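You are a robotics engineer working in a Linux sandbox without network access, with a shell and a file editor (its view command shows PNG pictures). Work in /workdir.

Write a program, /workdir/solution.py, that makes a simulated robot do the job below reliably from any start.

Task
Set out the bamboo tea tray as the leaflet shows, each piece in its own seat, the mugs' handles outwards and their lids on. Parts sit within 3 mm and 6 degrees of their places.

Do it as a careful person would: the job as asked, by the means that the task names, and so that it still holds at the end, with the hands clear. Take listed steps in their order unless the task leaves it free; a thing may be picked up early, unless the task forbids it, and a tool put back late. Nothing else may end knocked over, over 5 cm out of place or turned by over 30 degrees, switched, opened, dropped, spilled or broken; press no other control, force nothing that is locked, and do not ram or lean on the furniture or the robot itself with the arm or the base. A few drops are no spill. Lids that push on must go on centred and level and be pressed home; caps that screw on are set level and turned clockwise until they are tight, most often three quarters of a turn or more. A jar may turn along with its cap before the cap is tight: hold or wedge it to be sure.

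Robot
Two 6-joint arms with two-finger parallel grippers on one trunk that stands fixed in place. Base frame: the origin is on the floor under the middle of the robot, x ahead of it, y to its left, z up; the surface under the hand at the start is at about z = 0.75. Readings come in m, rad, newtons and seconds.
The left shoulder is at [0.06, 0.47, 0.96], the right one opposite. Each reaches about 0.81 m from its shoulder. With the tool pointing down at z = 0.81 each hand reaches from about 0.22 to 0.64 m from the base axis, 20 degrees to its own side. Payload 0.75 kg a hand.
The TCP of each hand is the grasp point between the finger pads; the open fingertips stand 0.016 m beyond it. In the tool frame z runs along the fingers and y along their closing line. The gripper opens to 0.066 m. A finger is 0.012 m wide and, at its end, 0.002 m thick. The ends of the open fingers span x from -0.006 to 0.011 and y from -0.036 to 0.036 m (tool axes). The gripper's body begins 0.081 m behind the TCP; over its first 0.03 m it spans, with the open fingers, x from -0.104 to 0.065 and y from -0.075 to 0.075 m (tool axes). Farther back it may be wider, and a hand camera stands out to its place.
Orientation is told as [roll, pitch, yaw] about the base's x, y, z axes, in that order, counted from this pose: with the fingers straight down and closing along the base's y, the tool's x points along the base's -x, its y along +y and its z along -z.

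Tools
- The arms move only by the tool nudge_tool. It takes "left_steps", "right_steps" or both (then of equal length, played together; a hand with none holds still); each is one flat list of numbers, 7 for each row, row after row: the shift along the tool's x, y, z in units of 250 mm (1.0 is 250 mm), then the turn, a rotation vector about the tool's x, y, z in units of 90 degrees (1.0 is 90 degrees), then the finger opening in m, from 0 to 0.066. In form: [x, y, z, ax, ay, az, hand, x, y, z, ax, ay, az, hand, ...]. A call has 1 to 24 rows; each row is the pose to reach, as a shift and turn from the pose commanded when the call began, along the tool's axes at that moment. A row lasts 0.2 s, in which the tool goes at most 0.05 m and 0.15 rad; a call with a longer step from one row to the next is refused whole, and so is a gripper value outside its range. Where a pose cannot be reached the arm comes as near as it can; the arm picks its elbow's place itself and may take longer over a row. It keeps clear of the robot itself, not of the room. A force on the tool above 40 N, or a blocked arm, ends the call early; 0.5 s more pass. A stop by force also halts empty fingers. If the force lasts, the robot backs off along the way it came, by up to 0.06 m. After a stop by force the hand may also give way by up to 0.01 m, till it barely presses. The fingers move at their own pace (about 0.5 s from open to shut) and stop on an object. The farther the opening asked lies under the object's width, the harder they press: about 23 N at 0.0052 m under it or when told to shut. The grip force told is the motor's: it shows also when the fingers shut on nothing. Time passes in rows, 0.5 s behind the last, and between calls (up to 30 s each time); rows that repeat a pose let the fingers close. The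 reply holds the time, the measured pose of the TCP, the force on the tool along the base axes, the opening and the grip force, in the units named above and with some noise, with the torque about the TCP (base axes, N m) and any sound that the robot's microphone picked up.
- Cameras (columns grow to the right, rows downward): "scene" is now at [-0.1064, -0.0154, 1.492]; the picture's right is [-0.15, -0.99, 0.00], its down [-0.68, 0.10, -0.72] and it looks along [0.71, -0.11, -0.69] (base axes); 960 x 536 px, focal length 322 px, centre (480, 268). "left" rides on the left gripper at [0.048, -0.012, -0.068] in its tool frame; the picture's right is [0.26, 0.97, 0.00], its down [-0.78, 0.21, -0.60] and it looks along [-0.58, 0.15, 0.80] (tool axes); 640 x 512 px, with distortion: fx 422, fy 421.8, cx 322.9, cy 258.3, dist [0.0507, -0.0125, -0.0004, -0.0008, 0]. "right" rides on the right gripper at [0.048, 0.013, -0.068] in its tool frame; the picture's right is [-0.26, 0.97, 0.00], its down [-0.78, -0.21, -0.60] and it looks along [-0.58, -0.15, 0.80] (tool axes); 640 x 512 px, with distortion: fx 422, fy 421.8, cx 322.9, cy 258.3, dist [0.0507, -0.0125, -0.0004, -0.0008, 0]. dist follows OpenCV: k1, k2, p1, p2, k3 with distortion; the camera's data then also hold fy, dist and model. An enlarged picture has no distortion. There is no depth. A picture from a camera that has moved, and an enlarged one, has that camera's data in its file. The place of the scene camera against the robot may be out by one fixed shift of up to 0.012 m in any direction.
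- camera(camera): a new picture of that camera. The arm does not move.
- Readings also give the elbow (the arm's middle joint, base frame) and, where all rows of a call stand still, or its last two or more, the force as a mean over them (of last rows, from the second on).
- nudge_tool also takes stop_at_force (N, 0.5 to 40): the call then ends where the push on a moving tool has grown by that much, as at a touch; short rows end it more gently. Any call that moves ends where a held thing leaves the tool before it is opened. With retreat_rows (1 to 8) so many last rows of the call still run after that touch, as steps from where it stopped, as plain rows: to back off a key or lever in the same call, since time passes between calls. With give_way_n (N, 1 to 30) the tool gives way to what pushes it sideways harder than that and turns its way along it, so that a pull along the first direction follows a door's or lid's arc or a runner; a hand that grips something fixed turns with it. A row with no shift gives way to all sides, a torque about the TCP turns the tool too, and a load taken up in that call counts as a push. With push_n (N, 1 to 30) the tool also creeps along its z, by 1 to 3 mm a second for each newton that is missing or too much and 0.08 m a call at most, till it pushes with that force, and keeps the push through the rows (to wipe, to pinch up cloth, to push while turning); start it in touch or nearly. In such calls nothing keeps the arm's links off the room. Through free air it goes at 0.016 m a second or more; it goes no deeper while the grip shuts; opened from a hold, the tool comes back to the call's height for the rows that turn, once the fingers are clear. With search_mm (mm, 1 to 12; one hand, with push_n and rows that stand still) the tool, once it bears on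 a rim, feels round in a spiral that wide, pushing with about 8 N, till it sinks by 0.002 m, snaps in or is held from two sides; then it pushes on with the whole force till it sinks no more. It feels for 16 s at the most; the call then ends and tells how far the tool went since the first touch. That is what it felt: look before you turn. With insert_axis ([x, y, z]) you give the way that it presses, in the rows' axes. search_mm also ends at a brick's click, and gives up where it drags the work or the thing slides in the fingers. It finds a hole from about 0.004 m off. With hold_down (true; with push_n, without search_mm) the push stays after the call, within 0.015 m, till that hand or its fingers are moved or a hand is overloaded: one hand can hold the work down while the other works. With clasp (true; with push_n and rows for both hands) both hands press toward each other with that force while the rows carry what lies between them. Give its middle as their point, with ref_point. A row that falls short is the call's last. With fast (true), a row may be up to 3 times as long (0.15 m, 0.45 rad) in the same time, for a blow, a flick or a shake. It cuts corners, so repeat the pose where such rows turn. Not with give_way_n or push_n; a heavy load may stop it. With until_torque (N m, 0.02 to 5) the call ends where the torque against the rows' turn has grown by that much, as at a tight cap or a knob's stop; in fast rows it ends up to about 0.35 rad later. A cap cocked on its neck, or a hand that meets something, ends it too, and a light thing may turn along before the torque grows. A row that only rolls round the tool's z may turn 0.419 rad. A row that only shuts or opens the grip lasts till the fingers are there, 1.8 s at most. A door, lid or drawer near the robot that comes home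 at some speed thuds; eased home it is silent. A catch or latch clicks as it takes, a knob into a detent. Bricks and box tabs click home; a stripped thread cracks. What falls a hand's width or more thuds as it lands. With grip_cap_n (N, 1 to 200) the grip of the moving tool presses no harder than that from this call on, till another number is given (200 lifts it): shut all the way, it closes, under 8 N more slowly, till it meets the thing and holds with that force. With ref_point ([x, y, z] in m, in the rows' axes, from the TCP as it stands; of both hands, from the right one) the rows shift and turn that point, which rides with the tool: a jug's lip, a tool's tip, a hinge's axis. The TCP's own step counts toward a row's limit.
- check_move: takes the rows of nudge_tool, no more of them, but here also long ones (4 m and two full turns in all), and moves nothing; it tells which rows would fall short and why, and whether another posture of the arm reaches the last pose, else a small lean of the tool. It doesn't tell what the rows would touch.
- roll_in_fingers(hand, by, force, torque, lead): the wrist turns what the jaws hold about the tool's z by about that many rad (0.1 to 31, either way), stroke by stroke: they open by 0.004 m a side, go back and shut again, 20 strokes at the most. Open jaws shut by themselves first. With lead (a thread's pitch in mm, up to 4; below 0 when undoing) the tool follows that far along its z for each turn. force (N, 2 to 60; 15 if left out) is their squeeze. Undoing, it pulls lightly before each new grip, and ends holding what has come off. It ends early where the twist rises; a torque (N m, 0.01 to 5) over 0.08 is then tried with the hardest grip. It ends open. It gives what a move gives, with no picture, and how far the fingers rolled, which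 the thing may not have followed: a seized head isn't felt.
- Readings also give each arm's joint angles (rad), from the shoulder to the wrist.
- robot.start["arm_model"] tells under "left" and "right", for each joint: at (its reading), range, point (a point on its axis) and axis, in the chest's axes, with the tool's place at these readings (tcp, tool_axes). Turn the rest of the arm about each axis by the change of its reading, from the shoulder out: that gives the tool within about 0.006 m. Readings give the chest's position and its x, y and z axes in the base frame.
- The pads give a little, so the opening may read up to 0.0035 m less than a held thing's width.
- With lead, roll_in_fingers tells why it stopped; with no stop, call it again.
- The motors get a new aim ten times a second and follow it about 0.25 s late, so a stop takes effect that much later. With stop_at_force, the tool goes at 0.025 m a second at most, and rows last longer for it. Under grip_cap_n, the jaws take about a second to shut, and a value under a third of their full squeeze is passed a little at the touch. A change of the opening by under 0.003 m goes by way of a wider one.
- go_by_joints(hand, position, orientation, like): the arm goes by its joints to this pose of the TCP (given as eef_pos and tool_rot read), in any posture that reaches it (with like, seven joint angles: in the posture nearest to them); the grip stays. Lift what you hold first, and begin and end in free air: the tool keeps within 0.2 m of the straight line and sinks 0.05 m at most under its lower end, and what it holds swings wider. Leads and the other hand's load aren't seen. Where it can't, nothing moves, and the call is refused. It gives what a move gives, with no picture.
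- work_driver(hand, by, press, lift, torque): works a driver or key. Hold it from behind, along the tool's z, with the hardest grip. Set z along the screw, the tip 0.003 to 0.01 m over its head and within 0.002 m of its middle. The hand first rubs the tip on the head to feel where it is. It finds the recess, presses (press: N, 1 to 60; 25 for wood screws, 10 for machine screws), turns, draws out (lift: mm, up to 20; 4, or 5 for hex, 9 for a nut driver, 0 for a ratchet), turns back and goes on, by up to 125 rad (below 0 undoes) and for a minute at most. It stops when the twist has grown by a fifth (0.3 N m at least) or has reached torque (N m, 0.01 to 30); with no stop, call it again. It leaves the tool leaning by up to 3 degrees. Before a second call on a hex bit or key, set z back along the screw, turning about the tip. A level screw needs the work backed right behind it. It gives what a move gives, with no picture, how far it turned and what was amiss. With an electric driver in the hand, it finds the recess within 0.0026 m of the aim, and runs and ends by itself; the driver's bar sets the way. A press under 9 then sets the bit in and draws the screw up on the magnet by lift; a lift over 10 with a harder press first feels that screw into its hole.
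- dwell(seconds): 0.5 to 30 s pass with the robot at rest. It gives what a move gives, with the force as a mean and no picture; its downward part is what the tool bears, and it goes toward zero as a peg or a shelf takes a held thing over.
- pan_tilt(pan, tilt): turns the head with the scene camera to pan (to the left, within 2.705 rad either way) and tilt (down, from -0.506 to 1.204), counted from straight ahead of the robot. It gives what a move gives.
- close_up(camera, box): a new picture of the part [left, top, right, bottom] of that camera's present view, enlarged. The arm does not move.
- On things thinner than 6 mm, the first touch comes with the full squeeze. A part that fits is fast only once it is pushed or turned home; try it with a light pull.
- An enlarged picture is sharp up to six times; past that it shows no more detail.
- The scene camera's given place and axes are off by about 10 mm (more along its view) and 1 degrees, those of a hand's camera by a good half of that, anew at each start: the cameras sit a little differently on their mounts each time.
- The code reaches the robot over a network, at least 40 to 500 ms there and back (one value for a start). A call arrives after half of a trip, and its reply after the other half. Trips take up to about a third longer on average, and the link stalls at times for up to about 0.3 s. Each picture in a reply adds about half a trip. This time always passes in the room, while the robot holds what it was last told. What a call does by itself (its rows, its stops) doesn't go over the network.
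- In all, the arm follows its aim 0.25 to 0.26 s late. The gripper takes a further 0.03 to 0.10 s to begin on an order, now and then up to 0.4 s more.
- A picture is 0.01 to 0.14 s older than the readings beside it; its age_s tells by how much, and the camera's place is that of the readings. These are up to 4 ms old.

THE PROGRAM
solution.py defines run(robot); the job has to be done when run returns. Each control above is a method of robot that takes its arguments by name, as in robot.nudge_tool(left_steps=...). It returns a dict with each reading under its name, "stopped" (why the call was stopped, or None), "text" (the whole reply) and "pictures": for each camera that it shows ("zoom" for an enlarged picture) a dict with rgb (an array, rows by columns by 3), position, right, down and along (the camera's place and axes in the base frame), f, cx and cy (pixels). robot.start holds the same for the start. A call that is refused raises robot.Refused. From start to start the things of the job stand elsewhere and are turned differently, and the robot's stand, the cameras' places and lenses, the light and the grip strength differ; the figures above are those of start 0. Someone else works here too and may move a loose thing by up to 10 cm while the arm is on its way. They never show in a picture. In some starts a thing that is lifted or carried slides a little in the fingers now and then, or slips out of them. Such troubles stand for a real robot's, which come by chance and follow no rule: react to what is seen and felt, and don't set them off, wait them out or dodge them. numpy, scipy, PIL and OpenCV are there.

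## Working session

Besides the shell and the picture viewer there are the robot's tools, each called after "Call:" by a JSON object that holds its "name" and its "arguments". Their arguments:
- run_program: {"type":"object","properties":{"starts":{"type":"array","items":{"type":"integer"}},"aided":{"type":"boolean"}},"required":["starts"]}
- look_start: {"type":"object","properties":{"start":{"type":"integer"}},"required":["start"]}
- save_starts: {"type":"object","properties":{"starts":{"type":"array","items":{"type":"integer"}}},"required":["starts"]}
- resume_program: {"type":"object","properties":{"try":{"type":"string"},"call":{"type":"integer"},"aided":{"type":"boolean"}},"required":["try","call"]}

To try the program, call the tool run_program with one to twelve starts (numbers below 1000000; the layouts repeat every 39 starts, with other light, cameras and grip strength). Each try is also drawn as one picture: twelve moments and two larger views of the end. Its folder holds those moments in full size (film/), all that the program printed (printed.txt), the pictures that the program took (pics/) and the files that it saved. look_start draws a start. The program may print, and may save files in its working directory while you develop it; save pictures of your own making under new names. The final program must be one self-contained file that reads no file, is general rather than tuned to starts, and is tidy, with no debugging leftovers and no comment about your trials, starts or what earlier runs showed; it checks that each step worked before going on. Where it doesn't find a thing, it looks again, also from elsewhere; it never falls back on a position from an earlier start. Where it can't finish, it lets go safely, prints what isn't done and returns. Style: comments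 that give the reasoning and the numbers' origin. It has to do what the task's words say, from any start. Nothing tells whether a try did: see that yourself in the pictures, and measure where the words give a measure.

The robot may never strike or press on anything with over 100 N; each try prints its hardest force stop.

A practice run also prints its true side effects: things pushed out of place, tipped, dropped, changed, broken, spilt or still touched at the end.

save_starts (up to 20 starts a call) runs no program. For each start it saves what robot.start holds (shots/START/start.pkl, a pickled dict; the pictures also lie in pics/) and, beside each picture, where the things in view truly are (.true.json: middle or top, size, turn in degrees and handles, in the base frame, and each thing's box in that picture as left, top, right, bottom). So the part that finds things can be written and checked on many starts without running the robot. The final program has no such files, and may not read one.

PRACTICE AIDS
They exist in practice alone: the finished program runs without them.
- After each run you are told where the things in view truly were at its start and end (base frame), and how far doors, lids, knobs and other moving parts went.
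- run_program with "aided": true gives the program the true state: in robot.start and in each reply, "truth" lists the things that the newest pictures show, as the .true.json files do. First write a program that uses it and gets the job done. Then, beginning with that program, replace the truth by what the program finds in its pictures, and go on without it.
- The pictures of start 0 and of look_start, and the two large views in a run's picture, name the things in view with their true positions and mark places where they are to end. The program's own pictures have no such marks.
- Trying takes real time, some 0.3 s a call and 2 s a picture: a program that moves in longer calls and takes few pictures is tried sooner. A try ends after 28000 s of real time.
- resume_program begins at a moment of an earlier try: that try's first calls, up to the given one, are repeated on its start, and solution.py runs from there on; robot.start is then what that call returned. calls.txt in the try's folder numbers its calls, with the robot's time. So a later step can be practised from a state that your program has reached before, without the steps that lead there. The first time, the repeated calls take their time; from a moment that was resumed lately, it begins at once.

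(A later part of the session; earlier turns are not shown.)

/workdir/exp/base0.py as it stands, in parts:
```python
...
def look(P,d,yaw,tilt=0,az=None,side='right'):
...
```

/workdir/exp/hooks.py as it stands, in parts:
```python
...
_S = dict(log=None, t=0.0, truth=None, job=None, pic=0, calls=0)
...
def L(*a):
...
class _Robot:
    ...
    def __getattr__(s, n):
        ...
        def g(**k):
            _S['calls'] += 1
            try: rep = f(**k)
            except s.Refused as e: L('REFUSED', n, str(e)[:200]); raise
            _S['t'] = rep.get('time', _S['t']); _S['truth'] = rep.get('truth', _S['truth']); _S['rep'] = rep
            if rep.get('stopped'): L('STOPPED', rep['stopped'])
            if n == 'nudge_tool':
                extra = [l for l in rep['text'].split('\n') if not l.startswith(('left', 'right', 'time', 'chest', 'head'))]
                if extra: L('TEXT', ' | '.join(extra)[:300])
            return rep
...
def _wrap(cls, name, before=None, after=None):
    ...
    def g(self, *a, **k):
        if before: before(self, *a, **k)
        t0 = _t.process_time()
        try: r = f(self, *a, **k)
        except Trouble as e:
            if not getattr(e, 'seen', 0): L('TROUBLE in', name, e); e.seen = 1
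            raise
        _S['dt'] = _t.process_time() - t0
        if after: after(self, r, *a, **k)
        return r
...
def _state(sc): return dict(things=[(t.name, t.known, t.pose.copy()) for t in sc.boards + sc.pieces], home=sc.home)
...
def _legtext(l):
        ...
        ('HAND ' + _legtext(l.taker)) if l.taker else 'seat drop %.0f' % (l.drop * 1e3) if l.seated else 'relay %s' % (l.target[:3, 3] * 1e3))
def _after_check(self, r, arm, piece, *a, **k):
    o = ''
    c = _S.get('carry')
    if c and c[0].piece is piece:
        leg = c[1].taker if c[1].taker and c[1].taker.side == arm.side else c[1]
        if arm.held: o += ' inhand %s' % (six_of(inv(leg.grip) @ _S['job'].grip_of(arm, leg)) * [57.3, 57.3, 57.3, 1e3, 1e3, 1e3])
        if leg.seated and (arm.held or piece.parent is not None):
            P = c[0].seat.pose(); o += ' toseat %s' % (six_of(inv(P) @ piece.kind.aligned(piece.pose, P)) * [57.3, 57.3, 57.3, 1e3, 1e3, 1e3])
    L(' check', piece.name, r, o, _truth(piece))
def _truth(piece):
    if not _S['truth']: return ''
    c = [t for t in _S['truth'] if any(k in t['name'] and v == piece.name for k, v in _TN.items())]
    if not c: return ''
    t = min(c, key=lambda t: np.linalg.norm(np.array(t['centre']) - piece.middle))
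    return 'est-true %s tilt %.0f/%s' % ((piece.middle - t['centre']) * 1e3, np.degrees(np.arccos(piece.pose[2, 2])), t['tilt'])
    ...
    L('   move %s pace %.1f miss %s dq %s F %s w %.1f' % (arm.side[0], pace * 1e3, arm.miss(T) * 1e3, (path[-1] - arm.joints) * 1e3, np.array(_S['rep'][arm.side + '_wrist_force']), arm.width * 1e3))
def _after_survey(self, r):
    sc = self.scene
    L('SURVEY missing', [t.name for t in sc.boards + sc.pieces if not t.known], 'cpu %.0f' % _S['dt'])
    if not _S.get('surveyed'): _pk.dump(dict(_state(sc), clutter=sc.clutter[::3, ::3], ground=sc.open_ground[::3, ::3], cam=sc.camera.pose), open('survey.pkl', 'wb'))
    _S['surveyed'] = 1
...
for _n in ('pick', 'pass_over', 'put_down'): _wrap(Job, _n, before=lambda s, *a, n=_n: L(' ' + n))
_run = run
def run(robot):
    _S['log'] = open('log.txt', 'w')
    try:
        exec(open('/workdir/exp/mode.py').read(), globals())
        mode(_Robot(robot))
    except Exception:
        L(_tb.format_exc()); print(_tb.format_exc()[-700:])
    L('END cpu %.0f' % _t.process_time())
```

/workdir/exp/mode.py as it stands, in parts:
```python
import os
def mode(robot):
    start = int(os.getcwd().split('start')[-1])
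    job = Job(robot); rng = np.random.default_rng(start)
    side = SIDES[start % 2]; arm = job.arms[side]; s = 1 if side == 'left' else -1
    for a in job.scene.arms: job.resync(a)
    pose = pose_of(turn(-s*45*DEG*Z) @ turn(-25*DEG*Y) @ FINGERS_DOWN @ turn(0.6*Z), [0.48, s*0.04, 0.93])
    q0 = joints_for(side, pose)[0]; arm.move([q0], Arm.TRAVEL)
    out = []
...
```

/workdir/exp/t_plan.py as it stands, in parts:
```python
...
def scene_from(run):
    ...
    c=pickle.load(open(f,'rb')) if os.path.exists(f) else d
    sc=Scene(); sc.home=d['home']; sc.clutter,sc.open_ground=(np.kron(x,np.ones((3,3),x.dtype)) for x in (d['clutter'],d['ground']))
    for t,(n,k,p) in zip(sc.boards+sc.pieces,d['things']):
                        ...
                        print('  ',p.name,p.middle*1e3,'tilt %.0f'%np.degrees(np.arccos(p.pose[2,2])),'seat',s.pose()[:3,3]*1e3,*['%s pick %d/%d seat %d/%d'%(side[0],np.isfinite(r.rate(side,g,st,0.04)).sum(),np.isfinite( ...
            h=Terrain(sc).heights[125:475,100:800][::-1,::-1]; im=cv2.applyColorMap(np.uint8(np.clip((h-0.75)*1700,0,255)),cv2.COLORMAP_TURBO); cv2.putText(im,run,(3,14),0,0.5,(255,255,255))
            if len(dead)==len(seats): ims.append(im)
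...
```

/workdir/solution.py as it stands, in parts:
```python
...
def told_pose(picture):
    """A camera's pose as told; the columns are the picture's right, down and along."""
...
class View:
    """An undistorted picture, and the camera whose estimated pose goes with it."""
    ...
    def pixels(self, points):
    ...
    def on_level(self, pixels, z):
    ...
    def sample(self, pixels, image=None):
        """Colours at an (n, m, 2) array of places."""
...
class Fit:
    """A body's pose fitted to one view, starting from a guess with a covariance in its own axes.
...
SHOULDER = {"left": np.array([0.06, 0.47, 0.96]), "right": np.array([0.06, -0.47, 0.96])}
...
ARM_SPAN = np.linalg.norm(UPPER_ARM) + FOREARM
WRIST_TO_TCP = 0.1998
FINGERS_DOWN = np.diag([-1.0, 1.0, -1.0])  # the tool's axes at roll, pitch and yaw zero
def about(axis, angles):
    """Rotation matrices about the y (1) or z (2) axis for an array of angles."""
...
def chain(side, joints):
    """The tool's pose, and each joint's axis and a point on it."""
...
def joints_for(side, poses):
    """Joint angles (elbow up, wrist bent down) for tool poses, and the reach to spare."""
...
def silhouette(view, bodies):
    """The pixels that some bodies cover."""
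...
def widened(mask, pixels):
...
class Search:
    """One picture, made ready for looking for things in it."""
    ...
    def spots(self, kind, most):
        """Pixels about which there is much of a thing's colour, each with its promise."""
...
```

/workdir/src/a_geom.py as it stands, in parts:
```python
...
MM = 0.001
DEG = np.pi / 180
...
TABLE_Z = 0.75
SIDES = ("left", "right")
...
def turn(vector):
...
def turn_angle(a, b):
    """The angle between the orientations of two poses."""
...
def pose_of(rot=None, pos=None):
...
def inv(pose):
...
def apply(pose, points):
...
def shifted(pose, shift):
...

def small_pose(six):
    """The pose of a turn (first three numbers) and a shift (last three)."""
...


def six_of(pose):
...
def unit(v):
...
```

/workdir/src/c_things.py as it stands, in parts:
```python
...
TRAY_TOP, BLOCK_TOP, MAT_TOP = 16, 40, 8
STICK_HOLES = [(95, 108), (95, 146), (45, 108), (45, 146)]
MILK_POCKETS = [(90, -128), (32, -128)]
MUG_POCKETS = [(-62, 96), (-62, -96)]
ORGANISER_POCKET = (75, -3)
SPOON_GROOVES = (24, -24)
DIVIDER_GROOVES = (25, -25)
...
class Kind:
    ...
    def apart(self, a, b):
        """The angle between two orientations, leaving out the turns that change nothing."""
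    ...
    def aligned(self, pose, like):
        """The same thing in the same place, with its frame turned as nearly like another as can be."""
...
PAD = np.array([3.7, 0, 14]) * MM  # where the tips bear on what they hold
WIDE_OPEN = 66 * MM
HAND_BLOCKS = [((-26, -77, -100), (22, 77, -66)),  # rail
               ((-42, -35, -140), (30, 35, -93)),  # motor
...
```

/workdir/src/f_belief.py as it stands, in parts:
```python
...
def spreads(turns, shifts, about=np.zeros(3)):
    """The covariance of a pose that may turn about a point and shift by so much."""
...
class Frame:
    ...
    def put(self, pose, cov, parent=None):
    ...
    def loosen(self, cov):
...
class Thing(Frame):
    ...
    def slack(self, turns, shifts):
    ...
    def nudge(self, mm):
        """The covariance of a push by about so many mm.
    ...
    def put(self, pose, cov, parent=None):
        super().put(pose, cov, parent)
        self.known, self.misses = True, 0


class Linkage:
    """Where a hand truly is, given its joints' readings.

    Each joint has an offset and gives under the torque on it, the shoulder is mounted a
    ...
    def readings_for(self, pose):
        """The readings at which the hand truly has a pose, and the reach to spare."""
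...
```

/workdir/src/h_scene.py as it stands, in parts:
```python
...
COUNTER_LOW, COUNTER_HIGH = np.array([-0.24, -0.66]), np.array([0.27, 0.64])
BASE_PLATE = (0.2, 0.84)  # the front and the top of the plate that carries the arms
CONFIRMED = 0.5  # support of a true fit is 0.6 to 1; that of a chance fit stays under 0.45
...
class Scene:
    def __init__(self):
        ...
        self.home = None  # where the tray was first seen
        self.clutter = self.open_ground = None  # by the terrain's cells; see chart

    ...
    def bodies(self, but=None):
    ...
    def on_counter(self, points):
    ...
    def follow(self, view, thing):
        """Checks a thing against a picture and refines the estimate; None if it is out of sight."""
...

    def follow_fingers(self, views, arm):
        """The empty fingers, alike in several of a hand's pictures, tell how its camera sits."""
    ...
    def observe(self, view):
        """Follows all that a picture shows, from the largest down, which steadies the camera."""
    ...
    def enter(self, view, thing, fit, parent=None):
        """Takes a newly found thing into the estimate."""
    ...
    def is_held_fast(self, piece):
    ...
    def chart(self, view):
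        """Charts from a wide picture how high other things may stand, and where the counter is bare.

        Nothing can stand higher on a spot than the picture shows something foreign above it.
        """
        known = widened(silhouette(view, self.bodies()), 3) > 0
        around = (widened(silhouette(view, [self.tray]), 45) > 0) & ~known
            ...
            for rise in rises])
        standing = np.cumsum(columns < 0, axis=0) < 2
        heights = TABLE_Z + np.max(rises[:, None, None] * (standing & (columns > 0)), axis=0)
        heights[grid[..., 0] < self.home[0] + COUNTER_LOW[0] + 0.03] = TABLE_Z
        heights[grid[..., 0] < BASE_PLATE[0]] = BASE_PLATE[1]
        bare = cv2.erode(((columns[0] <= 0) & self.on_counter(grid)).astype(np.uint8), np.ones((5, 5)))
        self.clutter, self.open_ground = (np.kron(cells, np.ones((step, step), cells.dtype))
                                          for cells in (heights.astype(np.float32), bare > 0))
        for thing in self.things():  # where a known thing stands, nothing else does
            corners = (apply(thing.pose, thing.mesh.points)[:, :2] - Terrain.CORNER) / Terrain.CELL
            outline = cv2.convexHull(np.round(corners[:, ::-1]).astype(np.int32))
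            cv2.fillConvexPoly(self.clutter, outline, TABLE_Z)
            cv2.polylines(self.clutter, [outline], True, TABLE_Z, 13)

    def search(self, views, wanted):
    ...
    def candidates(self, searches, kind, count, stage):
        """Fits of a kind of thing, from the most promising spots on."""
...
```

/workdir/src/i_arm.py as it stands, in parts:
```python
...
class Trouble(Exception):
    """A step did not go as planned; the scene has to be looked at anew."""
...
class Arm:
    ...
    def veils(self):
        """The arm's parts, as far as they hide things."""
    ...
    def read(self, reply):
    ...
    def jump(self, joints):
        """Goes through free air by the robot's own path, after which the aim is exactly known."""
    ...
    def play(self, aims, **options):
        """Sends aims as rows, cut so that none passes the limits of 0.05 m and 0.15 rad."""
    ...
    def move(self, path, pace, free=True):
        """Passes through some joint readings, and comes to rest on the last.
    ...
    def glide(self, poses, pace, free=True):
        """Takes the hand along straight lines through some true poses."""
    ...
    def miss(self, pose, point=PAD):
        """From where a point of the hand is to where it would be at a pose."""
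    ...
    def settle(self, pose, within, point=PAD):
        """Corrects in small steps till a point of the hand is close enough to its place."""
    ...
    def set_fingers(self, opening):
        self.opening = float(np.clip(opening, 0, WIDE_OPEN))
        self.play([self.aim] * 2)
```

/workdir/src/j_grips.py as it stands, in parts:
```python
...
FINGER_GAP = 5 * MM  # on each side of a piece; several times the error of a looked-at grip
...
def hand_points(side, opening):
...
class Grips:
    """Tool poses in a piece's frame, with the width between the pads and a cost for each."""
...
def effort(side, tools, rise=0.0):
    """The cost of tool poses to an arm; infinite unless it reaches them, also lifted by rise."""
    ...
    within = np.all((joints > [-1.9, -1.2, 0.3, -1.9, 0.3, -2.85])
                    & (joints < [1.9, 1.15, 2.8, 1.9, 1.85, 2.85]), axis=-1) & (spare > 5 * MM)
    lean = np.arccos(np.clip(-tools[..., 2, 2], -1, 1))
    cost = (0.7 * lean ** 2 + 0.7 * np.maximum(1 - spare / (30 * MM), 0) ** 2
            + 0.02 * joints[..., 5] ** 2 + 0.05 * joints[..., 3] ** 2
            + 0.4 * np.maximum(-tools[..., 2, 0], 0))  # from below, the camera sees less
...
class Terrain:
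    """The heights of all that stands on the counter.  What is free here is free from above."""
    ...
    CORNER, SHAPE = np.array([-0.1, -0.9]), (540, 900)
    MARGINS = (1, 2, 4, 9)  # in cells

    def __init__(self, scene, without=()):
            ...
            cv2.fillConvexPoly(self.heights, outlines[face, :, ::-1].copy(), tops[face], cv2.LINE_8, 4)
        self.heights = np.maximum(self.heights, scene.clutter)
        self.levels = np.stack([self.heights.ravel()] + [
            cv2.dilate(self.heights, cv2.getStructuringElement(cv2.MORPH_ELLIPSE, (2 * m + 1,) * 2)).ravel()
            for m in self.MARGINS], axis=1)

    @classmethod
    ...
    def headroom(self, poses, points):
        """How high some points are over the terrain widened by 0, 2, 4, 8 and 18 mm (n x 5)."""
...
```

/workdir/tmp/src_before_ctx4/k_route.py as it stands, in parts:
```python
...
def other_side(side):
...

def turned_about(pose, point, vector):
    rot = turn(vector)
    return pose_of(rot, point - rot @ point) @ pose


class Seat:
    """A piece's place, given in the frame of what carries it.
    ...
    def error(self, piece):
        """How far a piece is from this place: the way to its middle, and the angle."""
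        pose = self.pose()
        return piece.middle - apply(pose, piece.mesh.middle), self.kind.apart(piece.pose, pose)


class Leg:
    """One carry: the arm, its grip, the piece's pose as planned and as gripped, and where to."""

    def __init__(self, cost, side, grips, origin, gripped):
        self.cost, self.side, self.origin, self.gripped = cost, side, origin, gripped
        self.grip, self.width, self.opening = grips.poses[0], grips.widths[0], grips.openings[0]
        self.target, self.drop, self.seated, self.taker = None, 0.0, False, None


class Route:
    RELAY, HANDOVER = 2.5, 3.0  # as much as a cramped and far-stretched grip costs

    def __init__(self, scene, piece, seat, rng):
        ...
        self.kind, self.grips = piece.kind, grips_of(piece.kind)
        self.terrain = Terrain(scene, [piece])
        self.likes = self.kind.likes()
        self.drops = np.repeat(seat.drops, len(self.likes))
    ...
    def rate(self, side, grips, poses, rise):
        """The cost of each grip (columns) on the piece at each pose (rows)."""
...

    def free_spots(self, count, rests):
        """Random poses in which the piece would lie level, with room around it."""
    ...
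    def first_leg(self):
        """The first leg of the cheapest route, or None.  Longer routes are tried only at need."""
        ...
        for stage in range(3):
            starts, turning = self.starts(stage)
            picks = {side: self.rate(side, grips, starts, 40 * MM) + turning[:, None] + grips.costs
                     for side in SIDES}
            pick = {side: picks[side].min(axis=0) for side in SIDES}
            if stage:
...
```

```bash
cd /workdir && cp -r src tmp/src_before_ctx5 && python3 - <<'EOF'
import re
def sub(path, old, new, count=1):
    s = open(path).read()
    assert old in s, (path, old[:60])
    open(path, 'w').write(s.replace(old, new, count))

# ---- chart: sure and possible heights
sub('src/h_scene.py', '''        standing = np.cumsum(columns < 0, axis=0) < 2
        heights = TABLE_Z + np.max(rises[:, None, None] * (standing & (columns > 0)), axis=0)
        heights[grid[..., 0] < self.home[0] + COUNTER_LOW[0] + 0.03] = TABLE_Z
        heights[grid[..., 0] < BASE_PLATE[0]] = BASE_PLATE[1]
        bare = cv2.erode(((columns[0] <= 0) & self.on_counter(grid)).astype(np.uint8), np.ones((5, 5)))
        self.clutter, self.open_ground = (np.kron(cells, np.ones((step, step), cells.dtype))
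                                          for cells in (heights.astype(np.float32), bare > 0))
        for thing in self.things():  # where a known thing stands, nothing else does
            corners = (apply(thing.pose, thing.mesh.points)[:, :2] - Terrain.CORNER) / Terrain.CELL
            outline = cv2.convexHull(np.round(corners[:, ::-1]).astype(np.int32))
            cv2.fillConvexPoly(self.clutter, outline, TABLE_Z)
            cv2.polylines(self.clutter, [outline], True, TABLE_Z, 13)
''', '''        standing = np.array([np.cumsum(gaps, axis=0) < 2 for gaps in (columns <= 0, columns < 0)])
        heights = TABLE_Z + np.max(rises[:, None, None] * (standing & (columns > 0)), axis=1)
        heights[:, grid[..., 0] < self.home[0] + COUNTER_LOW[0] + 0.03] = TABLE_Z
        heights[:, grid[..., 0] < BASE_PLATE[0]] = BASE_PLATE[1]
        bare = cv2.erode(((columns[0] <= 0) & self.on_counter(grid)).astype(np.uint8), np.ones((5, 5)))
        self.clutter, self.suspected, self.open_ground = (
            np.kron(cells, np.ones((step, step), cells.dtype)) for cells in (*np.float32(heights), bare > 0))
        for thing, cells in itertools.product(self.things(), (self.clutter, self.suspected)):
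            # Where a known thing stands, nothing else does.
            corners = (apply(thing.pose, thing.mesh.points)[:, :2] - Terrain.CORNER) / Terrain.CELL
            outline = cv2.convexHull(np.round(corners[:, ::-1]).astype(np.int32))
            cv2.fillConvexPoly(cells, outline, TABLE_Z)
            cv2.polylines(cells, [outline], True, TABLE_Z, 13)
''')
sub('src/h_scene.py', '''        Nothing can stand higher on a spot than the picture shows something foreign above it.
''', '''        Nothing can stand higher on a spot than the picture shows something foreign above it.
        Where a known thing hides the spot itself, such a height is only suspected.
''')
sub('src/h_scene.py', "self.clutter = self.open_ground = None", "self.clutter = self.suspected = self.open_ground = None")
sub('src/j_grips.py', '''        self.heights = np.maximum(self.heights, scene.clutter)
        self.levels = np.stack([self.heights.ravel()] + [
            cv2.dilate(self.heights, cv2.getStructuringElement(cv2.MORPH_ELLIPSE, (2 * m + 1,) * 2)).ravel()
            for m in self.MARGINS], axis=1)
''', '''        # The narrow margins bar a grip, the wide ones only cost; so they get what is merely suspected.
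        self.levels = np.stack([
            cv2.dilate(np.maximum(self.heights, scene.clutter if margin < 4 else scene.suspected),
                       cv2.getStructuringElement(cv2.MORPH_ELLIPSE, (2 * margin + 1,) * 2)).ravel()
            for margin in self.MARGINS], axis=1)
''')
sub('src/j_grips.py', "MARGINS = (1, 2, 4, 9)", "MARGINS = (0, 1, 2, 4, 9)")
sub('src/j_grips.py', "[1.9, 1.15, 2.8, 1.9, 1.85, 2.85]", "[1.9, 1.185, 2.8, 1.9, 1.85, 2.85]")
sub('src/j_grips.py', '''            + 0.02 * joints[..., 5] ** 2''', '''            + np.maximum((joints[..., 1] - 1.12) / 0.065, 0) ** 2
            + 0.02 * joints[..., 5] ** 2''')

# ---- finding a piece afresh from close by
sub('src/h_scene.py', '''    def follow_fingers(self, views, arm):''', '''    def refind(self, view, piece):
        """Tries other poses of a loose piece on a close picture; tells whether it is there at all."""
        kind, piece.known = piece.kind, False
        search, prior = Search(view, self), spreads(2 * DEG, 1 * MM, piece.mesh.middle)
        own, *fits = [search.tried(kind, piece.pose @ twin, prior) for twin in [np.eye(4)] + kind.twins]
        for stage in range(3):
            if max(fit.merit for fit in [own] + fits) < kind.usual - 0.15:
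                fits += self.candidates([search], kind, 1, stage)
        best = max(fits, key=Fit.evidence, default=own)
        if best.merit > max(own.merit + 0.03, 0.6):
            self.enter(view, piece, best)
        piece.known |= own.support > CONFIRMED
        return piece.known

    def refind_held(self, view, piece):
        """Tries a held piece swivelled and slid in the fingers; tells whether it was found."""
        tool, others = piece.parent.pose, self.bodies(but=piece)
        fits = [Fit(view, piece.mesh, shifted(turned_about(piece.pose, apply(tool, PAD), angle * tool[:3, 1]),
                                              -slide * Z), piece.nudge(4.0), others)
                for angle in np.arange(-60, 61, 12) * DEG for slide in (0, 8 * MM)]
        best = max(fits, key=Fit.score)
        if best.support > 0.6:
            piece.put(best.pose, piece.nudge(3.0), piece.parent)
            self.follow(view, piece)
        return best.support > 0.6

    def follow_fingers(self, views, arm):''')

# ---- routes from a held state
sub('src/k_route.py', '''def turned_about(pose, point, vector):
    rot = turn(vector)
    return pose_of(rot, point - rot @ point) @ pose


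''', '')
sub('src/a_geom.py', '''def small_pose(six):''', '''def turned_about(pose, point, vector):
    rot = turn(vector)
    return pose_of(rot, point - rot @ point) @ pose


def small_pose(six):''')
sub('src/k_route.py', '''        self.terrain = Terrain(scene, [piece])
        self.likes''', '''        self.holder = next((arm for arm in scene.arms if arm.held is piece), None)
        if self.holder:  # its present grip comes first, and is the only one to start with
            self.grips = Grips([inv(piece.pose) @ self.holder.pose, *self.grips.poses],
                               [self.holder.width + PAD_GIVE, *self.grips.widths], [0, *self.grips.costs])
        self.terrain = Terrain(scene, [piece])
        self.likes''')
sub('src/k_route.py', '''    def free_spots(self, count, rests):''', '''    def picks(self, stage):
        """Poses to start from, and for each arm the cost of each grip (columns) at each (rows)."""
        if self.holder:
            costs = {side: np.full((1, len(self.grips.costs)), np.inf) for side in SIDES}
            costs[self.holder.side][0, 0] = 0
            return self.piece.pose[None], costs
        starts, turning = self.starts(stage)
        return starts, {side: self.rate(side, self.grips, starts, 40 * MM) + turning[:, None]
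                        + self.grips.costs for side in SIDES}

    def free_spots(self, count, rests):''')
sub('src/k_route.py', '''            starts, turning = self.starts(stage)
            picks = {side: self.rate(side, grips, starts, 40 * MM) + turning[:, None] + grips.costs
                     for side in SIDES}
''', '''            starts, picks = self.picks(stage)
''')
sub('src/k_route.py', '''        return piece.middle - apply(pose, piece.mesh.middle), self.kind.apart(piece.pose, pose)
''', '''        return piece.middle - apply(pose, piece.mesh.middle), self.kind.apart(piece.pose, pose)

    def holds(self, piece):
        """Whether a piece is in this seat.

        A new one has to be well within the task's 3 mm and 6 degrees.  One that has passed
        that test is not taken out again for what may be the error of a distant look.
        """
        if not (piece.known and piece.kind is self.kind and self.carrier()):
            return False
        way, angle = self.error(piece)
        leeway = 1.4 if piece is self.piece else 1.0
        return np.linalg.norm(way * [1, 1, 0.7]) < leeway * 2.6 * MM and angle < leeway * 4.8 * DEG
''')
sub('src/c_things.py', '''WIDE_OPEN = 66 * MM
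''', '''PAD_GIVE = 0.8 * MM  # by so much the opening reads less than a held thing's width
WIDE_OPEN = 66 * MM
''')
EOF
rm src/l_job.py
cat > src/l_eyes.py <<'EOF'


# --------------------------------------------------------------------------
# Looking with the scene camera.
# --------------------------------------------------------------------------

# Focal lengths in pixels of enlarged scene pictures; the last is the sharpest there is.
WHOLE, TILE, FINE = 700, 1200, 1900


class Eyes:
    """Takes pictures and keeps the scene up to date."""

    def __init__(self, robot, scene):
        self.robot, self.scene, self.wide = robot, scene, None

    def open(self):
        """Points the head at the counter, where it then stays, and finds the tray."""
        scene = self.scene
        for pan, tilt in ((0, 0.85), (0.25, 0.75), (-0.25, 0.75)):
            self.robot.pan_tilt(pan=pan, tilt=tilt)
            picture = self.robot.camera(camera="scene")["pictures"]["scene"]
            scene.camera.put(told_pose(picture), spreads(1.2 * DEG, [8 * MM, 8 * MM, 12 * MM]))
            self.wide, scene.home = View(picture, scene.camera), None
            for _, pixel in list(Search(self.wide, scene).spots(scene.tray.kind, 2)):
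                scene.home = self.wide.on_level(pixel, TABLE_Z + TRAY_TOP * MM)
                scene.search([self.zoom(scene.home, TILE)], [scene.tray])
                if scene.tray.known:
                    scene.home = scene.tray.pose[:3, 3].copy()
                    return
        raise Trouble("the tray was not found")

    def zoom(self, point, focal):
        half = self.wide.size / 2 * self.wide.focal / focal
        middle = np.clip(self.wide.pixels(point) + 0.5, half, self.wide.size - half)
        box = [round(float(edge)) for edge in (*middle - half, *middle + half)]
        return View(self.robot.close_up(camera="scene", box=box)["pictures"]["zoom"], self.scene.camera)

    def survey(self):
        """Checks all things against three pictures of the counter and looks for the missing.

        Seated pieces show too little from here to be given up; the hands look at those.
        """
        scene = self.scene
        views = [self.zoom(scene.home + [-0.02, y, 0.03], TILE) for y in (0, 0.38, -0.38)]
        for things in (scene.boards, scene.pieces):
            for view in views:
                scene.observe(view)
            for thing in things:
                thing.known &= thing.misses == 0 or thing.parent is not None
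            missing = [thing for thing in things if not thing.known]
            if missing:
                scene.search(views, missing)
            scene.tray.known = True
        self.wide = View(self.robot.camera(camera="scene")["pictures"]["scene"], scene.camera)
        scene.chart(self.wide)

    def glance(self):
        """Tells from one picture whether the loose things that the arms leave in sight are in place."""
        view = self.zoom(self.scene.home + [-0.02, 0, 0.03], WHOLE)
        arms = widened(silhouette(view, [body for arm in self.scene.arms for body in arm.veils()]), 12)
        for thing in self.scene.things():
            hidden = view.sample(view.pixels(apply(thing.pose, thing.kind.skin))[None], arms).mean()
            if thing.parent is None and hidden < 0.2 and self.scene.follow(view, thing) is False:
                if thing.misses and not self.scene.follow(self.zoom(thing.middle, TILE), thing):
                    return False
        return True

    def check(self, arm, piece, closely=True):
        """Looks at a piece from the hand and from the head; tells whether it is as thought."""
        view = arm.view()
        verdicts = [self.scene.observe(view).get(piece)]
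        if verdicts[0] is False and arm.held is piece:
            verdicts[0] = self.scene.refind_held(view, piece)
        if closely or not verdicts[0]:
            verdicts.append(self.scene.observe(self.zoom(piece.pose[:3, 3] + 10 * MM * Z, FINE)).get(piece))
        return any(verdicts)
EOF
cat > src/m_moves.py <<'EOF'


# --------------------------------------------------------------------------
# Getting about with the arms, and looking with their cameras.
# --------------------------------------------------------------------------

# Out of the scene camera's sight of the counter, and clear of the wall beside it.
PARKED = {side: pose_of(FINGERS_DOWN, [0.24, 1.04 * SHOULDER[side][1], 1.13]) for side in SIDES}


def raised(side, pose, height):
    """A pose lifted to a height, and drawn in where the arm would not reach it there."""
    pose = shifted(pose, max(height - pose[2, 3], 0) * Z)
    wrist = pose[:3, 3] - WRIST_TO_TCP * pose[:3, 2] - SHOULDER[side]
    over = np.linalg.norm(wrist[:2]) - np.sqrt((ARM_SPAN - 3 * MM) ** 2 - wrist[2] ** 2)
    return shifted(pose, -max(over, 0) * unit(wrist * [1, 1, 0]))


class Moves:
    def __init__(self, robot, scene, rng):
        self.robot, self.scene, self.rng = robot, scene, rng
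        self.arms = {arm.side: arm for arm in scene.arms}

    def travel(self, arm, pose):
        """Goes up, across and down, as low as is safe, so that what slips does not fall far."""
        terrain = Terrain(self.scene, [arm.held])
        points = hand_points(arm.side, round(max(arm.opening, arm.width), 2))
        if arm.held:
            points = np.vstack([points, apply(inv(arm.pose) @ arm.held.pose, arm.held.kind.skin)])
        tried = []
        for height in np.arange(0.8, 1.08, 0.02):
            ends = np.array([raised(arm.side, end, height) for end in (arm.pose, pose)])
            start, end = joints_for(arm.side, ends)[0]
            tools = np.array([chain(arm.side, joints)[0] for joints in
                              np.linspace(start, end, int(np.abs(end - start).max() / 0.04) + 2)])
            tried.append((terrain.headroom(tools, points)[:, 4].min(), ends))
            if tried[-1][0] > 15 * MM:
                break
        ends = max(tried, key=lambda entry: entry[0])[1]
        arm.move([arm.linkage.readings_for(stop)[0] for stop in (*ends, pose)], Arm.TRAVEL)
        if arm.held:
            arm.held.loosen(arm.held.nudge(0.4))

    @staticmethod
    def is_parked(arm):
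        return np.linalg.norm(arm.miss(PARKED[arm.side])) < 0.06

    def park(self, arm):
        if not self.is_parked(arm):
            self.travel(arm, PARKED[arm.side])
            self.resync(arm)

    def make_way_for(self, arm):
        self.park(self.arms[other_side(arm.side)])

    def resync(self, arm):
        """Rows count from an aim that is never told; a move by joints makes it known again."""
        joints = joints_for(arm.side, PARKED[arm.side])[0]
        for lift in (0, 0.03, -0.03):
            with contextlib.suppress(self.robot.Refused):
                return arm.jump(joints - [0, lift, 0, 0, 0, 0])

    def vantage(self, point, arms):
        """Takes an open hand to where its camera has a point before it, and returns the view."""
        count, terrain, found = 600, Terrain(self.scene), []
        rots = (about(2, self.rng.uniform(-np.pi, np.pi, count)) @ about(1, self.rng.uniform(0, 0.7, count))
                @ FINGERS_DOWN @ about(2, self.rng.uniform(-np.pi, np.pi, count)))
        for arm in arms:
            tools = np.tile(np.eye(4), (count, 1, 1))
            tools[:, :3, :3] = rots
            # The camera sees best what lies beyond and between the fingertips.
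            tools[:, :3, 3] = point - rots @ apply(arm.mount, np.array([0, -0.03, 0.24]))
            cost = effort(arm.side, tools) + self.rng.uniform(0, 0.7, count) + 0.5 * self.is_parked(arm)
            for index in np.argsort(cost)[:min(np.isfinite(cost).sum(), 40)]:
                if terrain.headroom(tools[index, None], hand_points(arm.side, WIDE_OPEN))[0, 4] > 30 * MM:
                    found.append((cost[index], arm, tools[index]))
                    break
        if not found:
            return None
        _, arm, tool = min(found, key=lambda entry: entry[0])
        self.make_way_for(arm)
        arm.opening = WIDE_OPEN
        self.travel(arm, tool)
        return arm.view()

    def calibrate(self, arm):
        """Learns how a hand and its camera truly lie, from the fingers and the boards in its view."""
        toward, views = np.sign(SHOULDER[arm.side][1]), []
        for x, y in ((-0.03, 0.06), (-0.05, 0.0), (0.02, 0.1), (0.0, 0.3), (-0.1, 0.33)):
            view = self.vantage(self.scene.home + [x, toward * y, 0.02], [arm])
            if view:
                views.append(view)
                self.scene.observe(view)
        if views:
            self.scene.follow_fingers(views, arm)

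    def hunt(self, wanted):
        """Looks from above, one place after the other, for pieces that the head does not find."""
        for x, y in itertools.product((0.05, -0.12), (0.3, 0.45, 0.15, 0, -0.15, -0.3, -0.45)):
            missing = [piece for piece in wanted if not piece.known]
            view = missing and self.vantage(self.scene.home + [x, y, 0], self.scene.arms)
            if view:
                self.scene.observe(view)
                self.scene.search([view], missing)
EOF
cat > src/n_carry.py <<'EOF'


# --------------------------------------------------------------------------
# Handling one piece.
# --------------------------------------------------------------------------

class Rethink(Exception):
    """Nothing is amiss, but a closer look has outdated the plan."""


class Carry:
    HOVER = 22 * MM  # over a piece or a rim, before a look has refined the estimate

    def __init__(self, moves, eyes, route):
        self.moves, self.eyes, self.scene = moves, eyes, eyes.scene
        self.piece, self.seat = route.piece, route.seat

    def run(self, leg):
        """Picks the piece up and sets it down; a grip that turns out otherwise gets a new route."""
        self.pick(leg)
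        for _ in range(6):
            try:
                if leg.taker:
                    self.pass_over(leg)
                    leg = leg.taker
                return self.put_down(leg)
            except Rethink:
                leg = Route(self.scene, self.piece, self.seat, self.moves.rng).first_leg()
                if not leg:
                    break
        raise Trouble(f"the {self.piece.name} cannot be set down as it is held")

    def way_out(self, pose, tool, width):
        """The direction in which open fingers leave the piece: out of a hollow, else upward."""
        if width < 7 * MM and self.piece.name in ("mug", "organiser"):
            return pose[:3, 2]
        return unit(Z - tool[2, 1] * tool[:3, 1])

    def above(self, pose, tool, width):
        """Two tool poses on the way to a grip: clear of the piece's top, and just short of it."""
        near = shifted(tool, 16 * MM * self.way_out(pose, tool, width))
        top = apply(pose, self.piece.kind.skin)[:, 2].max()
        return shifted(near, max(top + self.HOVER - apply(near, PAD)[2], 8 * MM) * Z), near

    def gripped_now(self, leg):
        """The pose in which a leg's grip will hold the piece, by the latest estimate."""
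        now = self.piece.kind.aligned(self.piece.pose, leg.origin)
        if np.linalg.norm(now[:3, 3] - leg.origin[:3, 3]) > 8 * MM or turn_angle(now, leg.origin) > 0.2:
            raise Rethink
        return now @ inv(leg.origin) @ leg.gripped

    def close_on(self, arm, leg, pose):
        """Shuts the fingers and checks by their width that they hold the piece."""
        piece = self.piece
        arm.set_fingers(0)
        if not max(leg.width - 6 * MM, 0.2 * MM) < arm.width < leg.width + 3 * MM:
            piece.misses += 1
            raise Trouble(f"the {arm.side} hand missed the {piece.name}")
        arm.held, arm.held_width, arm.linkage.load = piece, arm.width, piece.kind.mass
        across = arm.pose[:3, 1]  # the pads have centred it between them
        piece.put(shifted(pose, -across * (across @ arm.miss(pose @ leg.grip))),
                  piece.slack(1 * DEG, 0.3 * MM), arm.linkage)
        piece.loosen(piece.nudge(1.6))

    def pick(self, leg):
        arm, piece = self.moves.arms[leg.side], self.piece
        self.moves.make_way_for(arm)
        arm.opening = leg.opening
        self.moves.travel(arm, self.above(leg.gripped, leg.gripped @ leg.grip, leg.width)[0])
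        if not self.eyes.glance():
            raise Trouble("something has been moved")
        view = arm.view()
        if self.scene.observe(view).get(piece) is not None and not self.scene.refind(view, piece):
            raise Trouble(f"the {piece.name} is not where it was")
        if self.seat.holds(piece):
            raise Rethink
        pose = self.gripped_now(leg)
        hover, near = self.above(pose, pose @ leg.grip, leg.width)
        arm.glide([hover, near], Arm.APPROACH)
        try:
            if not self.eyes.check(arm, piece, closely=False):
                raise Trouble(f"the {piece.name} is not where it was")
            pose = self.gripped_now(leg)
        except Rethink:
            arm.glide([hover], Arm.APPROACH)
            raise
        tool = pose @ leg.grip
        arm.glide([shifted(tool, 0.7 * (near[:3, 3] - tool[:3, 3])), tool], 1.5 * Arm.CREEP, free=False)
        arm.settle(tool, 1.2 * MM)
        fast = self.scene.is_held_fast(piece)
        self.close_on(arm, leg, pose)
        arm.glide([shifted(arm.pose, (36 if fast else 20) * MM * Z)], 2 * Arm.CREEP, free=False)

    def grip_now(self, arm, leg):
        """The tool's pose in the held piece's frame, by the latest estimate."""
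        return inv(self.piece.kind.aligned(self.piece.pose, arm.pose @ inv(leg.grip))) @ arm.pose

    def check_held(self, arm, closely=True):
        if not self.eyes.check(arm, self.piece, closely):
            raise Trouble(f"the {self.piece.name} is not in the {arm.side} hand as thought")

    def check_grip(self, arm, leg):
        """A route's margins cover a grip that is off by a few degrees and millimetres."""
        self.check_held(arm)
        grip = self.grip_now(arm, leg)
        if (turn_angle(grip, leg.grip) > 5 * DEG
                or np.linalg.norm(apply(grip, PAD) - apply(leg.grip, PAD)) > 3 * MM):
            raise Rethink

    def pass_over(self, leg):
        take = leg.taker
        giver, taker = self.moves.arms[leg.side], self.moves.arms[take.side]
        self.moves.travel(giver, leg.target @ leg.grip)
        self.check_grip(giver, leg)
        giver.glide([leg.target @ self.grip_now(giver, leg)], Arm.APPROACH)
        taker.opening = take.opening
        try:
            for back in (0.1, 0.035, 0.015, 0):
                tool = self.gripped_now(take) @ take.grip @ pose_of(pos=-back * Z)
                if back == 0.1:
                    self.moves.travel(taker, tool)
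                    continue
                taker.glide([tool], Arm.APPROACH if back else Arm.CREEP * 2)
                giver.view()
                if back:
                    self.eyes.check(taker, self.piece, closely=back > 0.02)
            taker.settle(tool, 1 * MM)
            self.close_on(taker, take, self.gripped_now(take))
        except (Trouble, Rethink):
            self.withdraw(taker, take)
            raise Rethink from None
        self.withdraw(giver, leg)

    def withdraw(self, arm, leg):
        """Takes one hand away from a piece that the other holds."""
        arm.let_go(leg.opening + 4 * MM)
        if not self.moves.is_parked(arm):
            arm.glide([arm.pose @ pose_of(pos=-0.06 * Z)], Arm.APPROACH)
            self.moves.park(arm)

    def target(self, leg):
        return self.seat.kind.aligned(self.seat.pose(), leg.target) if leg.seated else leg.target

    def tool_at(self, arm, leg, height, aside=0.0):
        """Where the hand has to be for the piece to be so high over its target."""
        return shifted(self.target(leg), height * Z + aside) @ self.grip_now(arm, leg)

    def height(self, leg):
        return self.piece.pose[2, 3] - self.target(leg)[2, 3]

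    def insert(self, arm, leg):
        """Lowers the piece into its seat in short strokes, each checked by a look.

        The hand scatters by half a millimetre, about as much as the tightest seats allow.
        A stroke that a rim stops presses with a few newtons only, and is tried anew; after the
        second the aim spirals outward, in case the estimate itself is off.
        """
        seat, piece = self.seat, self.piece
        height, stopped, entering = seat.depth + 2.5 * MM, 0, True
        while entering or height > leg.drop + 1.5 * MM:
            aside = 0.3 * MM * np.sqrt(max(stopped - 1, 0)) * turn(2.4 * stopped * Z)[0]
            if entering:
                arm.glide([self.tool_at(arm, leg, height + 1 * MM, aside)], 1.5 * Arm.CREEP, not stopped)
                self.check_held(arm, closely=stopped % 3 == 0)
                arm.settle(self.tool_at(arm, leg, height, aside), seat.slack,
                           apply(inv(arm.pose), piece.pose[:3, 3]))
            goal = height - (6 if entering else 10) * MM
            goal = leg.drop if goal < leg.drop + 2 * MM else goal
            arm.glide([self.tool_at(arm, leg, goal, aside * entering)], Arm.CREEP, free=False)
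            piece.loosen(piece.nudge(0.5))
            seat.carrier().loosen(seat.carrier().nudge(0.3))
            self.check_held(arm, closely=False)
            entering = self.height(leg) > goal + 2 * MM
            height = min(self.height(leg), seat.depth) + 2.5 * MM if entering else goal
            stopped += entering
            if stopped > 24:
                raise Trouble(f"the {piece.name} does not go into its seat")

    def put_down(self, leg):
        """Lowers the piece into its seat or onto a spot, and draws the open hand clear."""
        arm, piece, carrier = self.moves.arms[leg.side], self.piece, self.seat.carrier()
        depth = self.seat.depth * leg.seated
        self.moves.travel(arm, self.tool_at(arm, leg, depth + self.HOVER))
        self.check_grip(arm, leg)
        if leg.seated and carrier.misses > 1:
            raise Trouble(f"the {carrier.name} is not where it was")
        if leg.seated:
            self.insert(arm, leg)
        else:
            arm.glide([self.tool_at(arm, leg, height) for height in (8 * MM, 0)], Arm.CREEP, free=False)
        pose = shifted(piece.pose, -self.height(leg) * Z)
        arm.let_go(leg.opening)
        piece.put(pose, piece.slack(2 * DEG, 1.2 * MM), carrier if leg.seated else None)
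        arm.glide(self.above(pose, arm.pose, leg.width)[::-1], Arm.APPROACH, free=False)
        if not self.eyes.check(arm, piece):
            piece.forget()
            raise Trouble(f"the {piece.name} did not stay where it was put")
EOF
cat > src/o_job.py <<'EOF'


# --------------------------------------------------------------------------
# The job.
# --------------------------------------------------------------------------

def leaflet(tray):
    """The seats, step by step.  Within a step those come first that others would bar."""
    organiser = Seat("organiser", tray, (*ORGANISER_POCKET, 6), 10, 0.6)
    sticks = [Seat("coffee stick" if x > 70 else "sugar stick", tray, (x, y, 17), 23, 0.7, (0, 8))
              for x, y in STICK_HOLES]
    dividers = [Seat("divider", organiser, (0, y, 4), 36, 0.4, (0, 8, 16)) for y in DIVIDER_GROOVES]
    milk = [Seat("milk", tray, (x, y, 4), 12, 0.9) for x, y in MILK_POCKETS]
    cartons = [Seat(colour + " carton", organiser, (0, y, 4), 52, 0.7, (0, 8, 15, 22))
               for colour, y in (("red", 50), ("yellow", 0), ("green", -50))]
    spoons = [Seat("spoon", tray, (-50, y, 11), 8, 0.9) for y in SPOON_GROOVES]
    mugs = [Seat("mug", tray, (x, y, 8), 8, 0.9) for x, y in MUG_POCKETS[::-1]]
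    infusers = [Seat("infuser", mug, (0, 0, 33), 52, 1.5) for mug in mugs]
    lids = [Seat("lid", infuser, (0, 0, 59), 5, 0.6) for infuser in infusers]
    return [[organiser] + sticks, dividers + milk, cartons, spoons + mugs, infusers, lids]


class Job:
    TRIES = 8  # for each seat; a route with relays takes up to three

    def __init__(self, robot):
        self.scene, self.rng = Scene(), np.random.default_rng(0)
        self.scene.arms = [Arm(robot, self.scene.belief, side) for side in SIDES]
        self.eyes, self.moves = Eyes(robot, self.scene), Moves(robot, self.scene, self.rng)
        self.steps = leaflet(self.scene.tray)
        self.seats = [seat for step in self.steps for seat in step]
        self.tries = collections.Counter()

    def begin(self):
        for arm in self.scene.arms:
            self.moves.resync(arm)
        self.eyes.open()
        self.eyes.survey()
        for arm in self.scene.arms:
            self.moves.calibrate(arm)

    def review(self):
        """Notes which seats are filled."""
        for seat in self.seats:
            seat.piece = next(filter(seat.holds, self.scene.pieces), None)

    def loose(self, kind):
        seated = [seat.piece for seat in self.seats]
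        return [piece for piece in self.scene.pieces if piece.kind is kind and piece not in seated]

    def next_route(self, seats):
        """The cheapest route of a loose piece to the first of some seats that has one."""
        for seat in seats:
            routes = [Route(self.scene, piece, seat, self.rng) for piece in self.loose(seat.kind)
                      if piece.known]
            legs = [(route, leg) for route in routes for leg in [route.first_leg()] if leg]
            if legs:
                return min(legs, key=lambda pair: pair[1].cost)
        return None

    def set_down(self, arm):
        """Lowers what a hand holds onto the nearest free spot, just as it hangs."""
        piece, count = arm.held, 500
        terrain, hand = Terrain(self.scene, [piece]), hand_points(arm.side, 0.03)
        points = np.vstack([apply(inv(arm.pose) @ piece.pose, piece.kind.skin), hand[::4]])
        shifts = self.rng.normal(0, 0.12, (count, 3))
        shifts[:, 2] = TABLE_Z + 2 * MM - apply(arm.pose, points)[:, 2].min()
        tools = shifted(np.tile(arm.pose, (count, 1, 1)), shifts)
        cost = effort(arm.side, tools, 40 * MM) + 10 * np.linalg.norm(shifts, axis=1)
        cost[terrain.headroom(tools, points)[:, 4] < 0] = np.inf
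        cost[~self.scene.open_ground.ravel()[terrain.cells(tools[:, :3, 3])]] = np.inf
        if np.isfinite(cost.min()):
            arm.glide([shifted(arm.pose, 40 * MM * Z)], Arm.APPROACH, free=False)
            self.moves.travel(arm, shifted(tools[np.argmin(cost)], 30 * MM * Z))
            arm.glide([tools[np.argmin(cost)]], 2 * Arm.CREEP, free=False)

    def recover(self):
        """After trouble: sets down what is still held, backs off and looks at everything."""
        for arm in self.scene.arms:
            piece = arm.held
            if piece:
                with contextlib.suppress(Trouble):
                    arm.set_fingers(0)  # this also checks that it is still there
                    self.set_down(arm)
                piece.forget()
            for _ in range(3):
                with contextlib.suppress(Trouble):
                    if not self.moves.is_parked(arm):
                        arm.let_go(max(arm.opening, arm.width + 2 * FINGER_GAP))
                        arm.glide([raised(arm.side, arm.pose, arm.pose[2, 3] + 0.05)], Arm.APPROACH, False)
                        self.moves.park(arm)
        self.eyes.survey()

    def work(self):
        """Fills the seats in the leaflet's order, as far as they can be filled."""
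        while True:
            self.review()
            wanted = [[seat for seat in step
                       if not seat.piece and seat.carrier() and self.tries[seat] < self.TRIES]
                      for step in self.steps]
            seats = next(filter(None, wanted), None)
            if not seats:
                return
            found = self.next_route(seats)
            self.tries.update([found[0].seat] if found else 3 * seats)
            try:
                if found:
                    Carry(self.moves, self.eyes, found[0]).run(found[1])
                else:
                    self.recover()
                    self.moves.hunt([piece for seat in seats for piece in self.loose(seat.kind)])
            except Rethink:
                continue
            except Trouble:
                self.recover()


def run(robot):
    job = Job(robot)
    job.begin()
    job.work()
    for arm in job.scene.arms:
        job.moves.park(arm)
    for seat in job.seats:
        if not seat.piece:
            print(f"Not done: a {seat.kind.name} is not in its seat.")
EOF
python3 - <<'EOF'
def sub(path, old, new, count=1):
    s = open(path).read()
    assert old in s, (path, old[:60])
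    open(path, 'w').write(s.replace(old, new, count))
sub('/workdir/src/i_arm.py', '''        self.play([self.aim] * 2)
''', '''        self.play([self.aim] * 2)

    def let_go(self, opening):
        self.held, self.linkage.load = None, 0.0
        self.set_fingers(opening)
''')
sub('/workdir/src/f_belief.py', '''        self.known, self.misses = True, 0
''', '''        self.known, self.misses = True, 0

    def forget(self):
        self.put(self.pose, self.nudge(3.0))
        self.known = False
''')
EOF
python3 - <<'EOF'
s=open('/workdir/exp/hooks.py').read()
a=s.index('def _after_check'); b=s.index('def _truth(piece)')
s=s[:a]+'''def _toseat():
    c = _S.get('carry'); P = c.seat.pose()
    return six_of(inv(P) @ c.piece.kind.aligned(c.piece.pose, P)) * [57.3, 57.3, 57.3, 1e3, 1e3, 1e3]
def _after_check(self, r, arm, piece, *a, **k):
    o = ''
    c = _S.get('carry'); leg = _S.get('leg')
    if c and c.piece is piece and leg:
        if arm.held and leg.side == arm.side: o += ' inhand %s' % (six_of(inv(leg.grip) @ c.grip_now(arm, leg)) * [57.3, 57.3, 57.3, 1e3, 1e3, 1e3])
        if leg.seated and c.seat.carrier() and (arm.held or piece.parent is not None): o += ' toseat %s' % _toseat()
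    L(' check', piece.name, r, '%.2f' % getattr(getattr(piece, 'fit', None), 'support', -1), o, _truth(piece))
'''+s[b:]
a=s.index('def _after_survey'); b=s.index('_run = run')
s=s[:a]+'''def _dump(sc, name): _pk.dump(dict(_state(sc), clutter=sc.clutter[::3, ::3], suspected=sc.suspected[::3, ::3], ground=sc.open_ground[::3, ::3], cam=sc.camera.pose), open(name, 'wb'))
def _after_survey(self, r):
    sc = self.scene
    L('SURVEY missing', [t.name for t in sc.boards + sc.pieces if not t.known], 'cpu %.0f' % _S['dt'])
    if not _S.get('surveyed'): _dump(sc, 'survey.pkl')
    _dump(sc, 'last_survey.pkl')
    _S['surveyed'] = 1
def _before_carry(self, leg):
    _S['carry'] = self; _S['leg'] = leg
    L('CARRY', self.piece.name, self.piece.middle * 1e3, 'tilt %.0f' % np.degrees(np.arccos(self.piece.pose[2, 2])), 'seat', self.seat.place * 1e3, _legtext(leg), 'cpu %.0f' % _t.process_time())
def _before_leg(self, leg, n):
    if leg is not _S['leg'] and leg is not _S['leg'].taker: L('NOTE new leg', _legtext(leg))
    _S['leg'] = leg; L(' ' + n)
def _after_settle(arm, r, pose, within, point=PAD):
    if arm.held and _S['leg'].seated: L('  settled', arm.held.name, _toseat())
def _after_review(job, r):
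    now = [bool(s.piece) for s in job.seats]
    if now != _S.get('seated'): L('SEATED', ''.join('#' if x else '.' for x in now))
    _S['seated'] = now
_wrap(Scene, 'observe', after=_after_observe)
_wrap(Scene, 'follow_fingers', after=lambda s, f, v, a: L('NOTE fingers', f))
_wrap(Scene, 'enter', after=lambda s, r, v, t, f, *a: L('  found', t.name, '%.2f' % f.merit, t.middle * 1e3, 'tilt %.0f' % np.degrees(np.arccos(t.pose[2, 2])), _truth(t)))
_wrap(Scene, 'refind', after=lambda s, r, v, p: L('  refind', p.name, r, 'cpu %.1f' % _S['dt']))
_wrap(Scene, 'refind_held', after=lambda s, r, v, p: L('NOTE refind_held', p.name, r))
_wrap(Arm, 'view', after=_tag); _wrap(Eyes, 'zoom', after=_tag)
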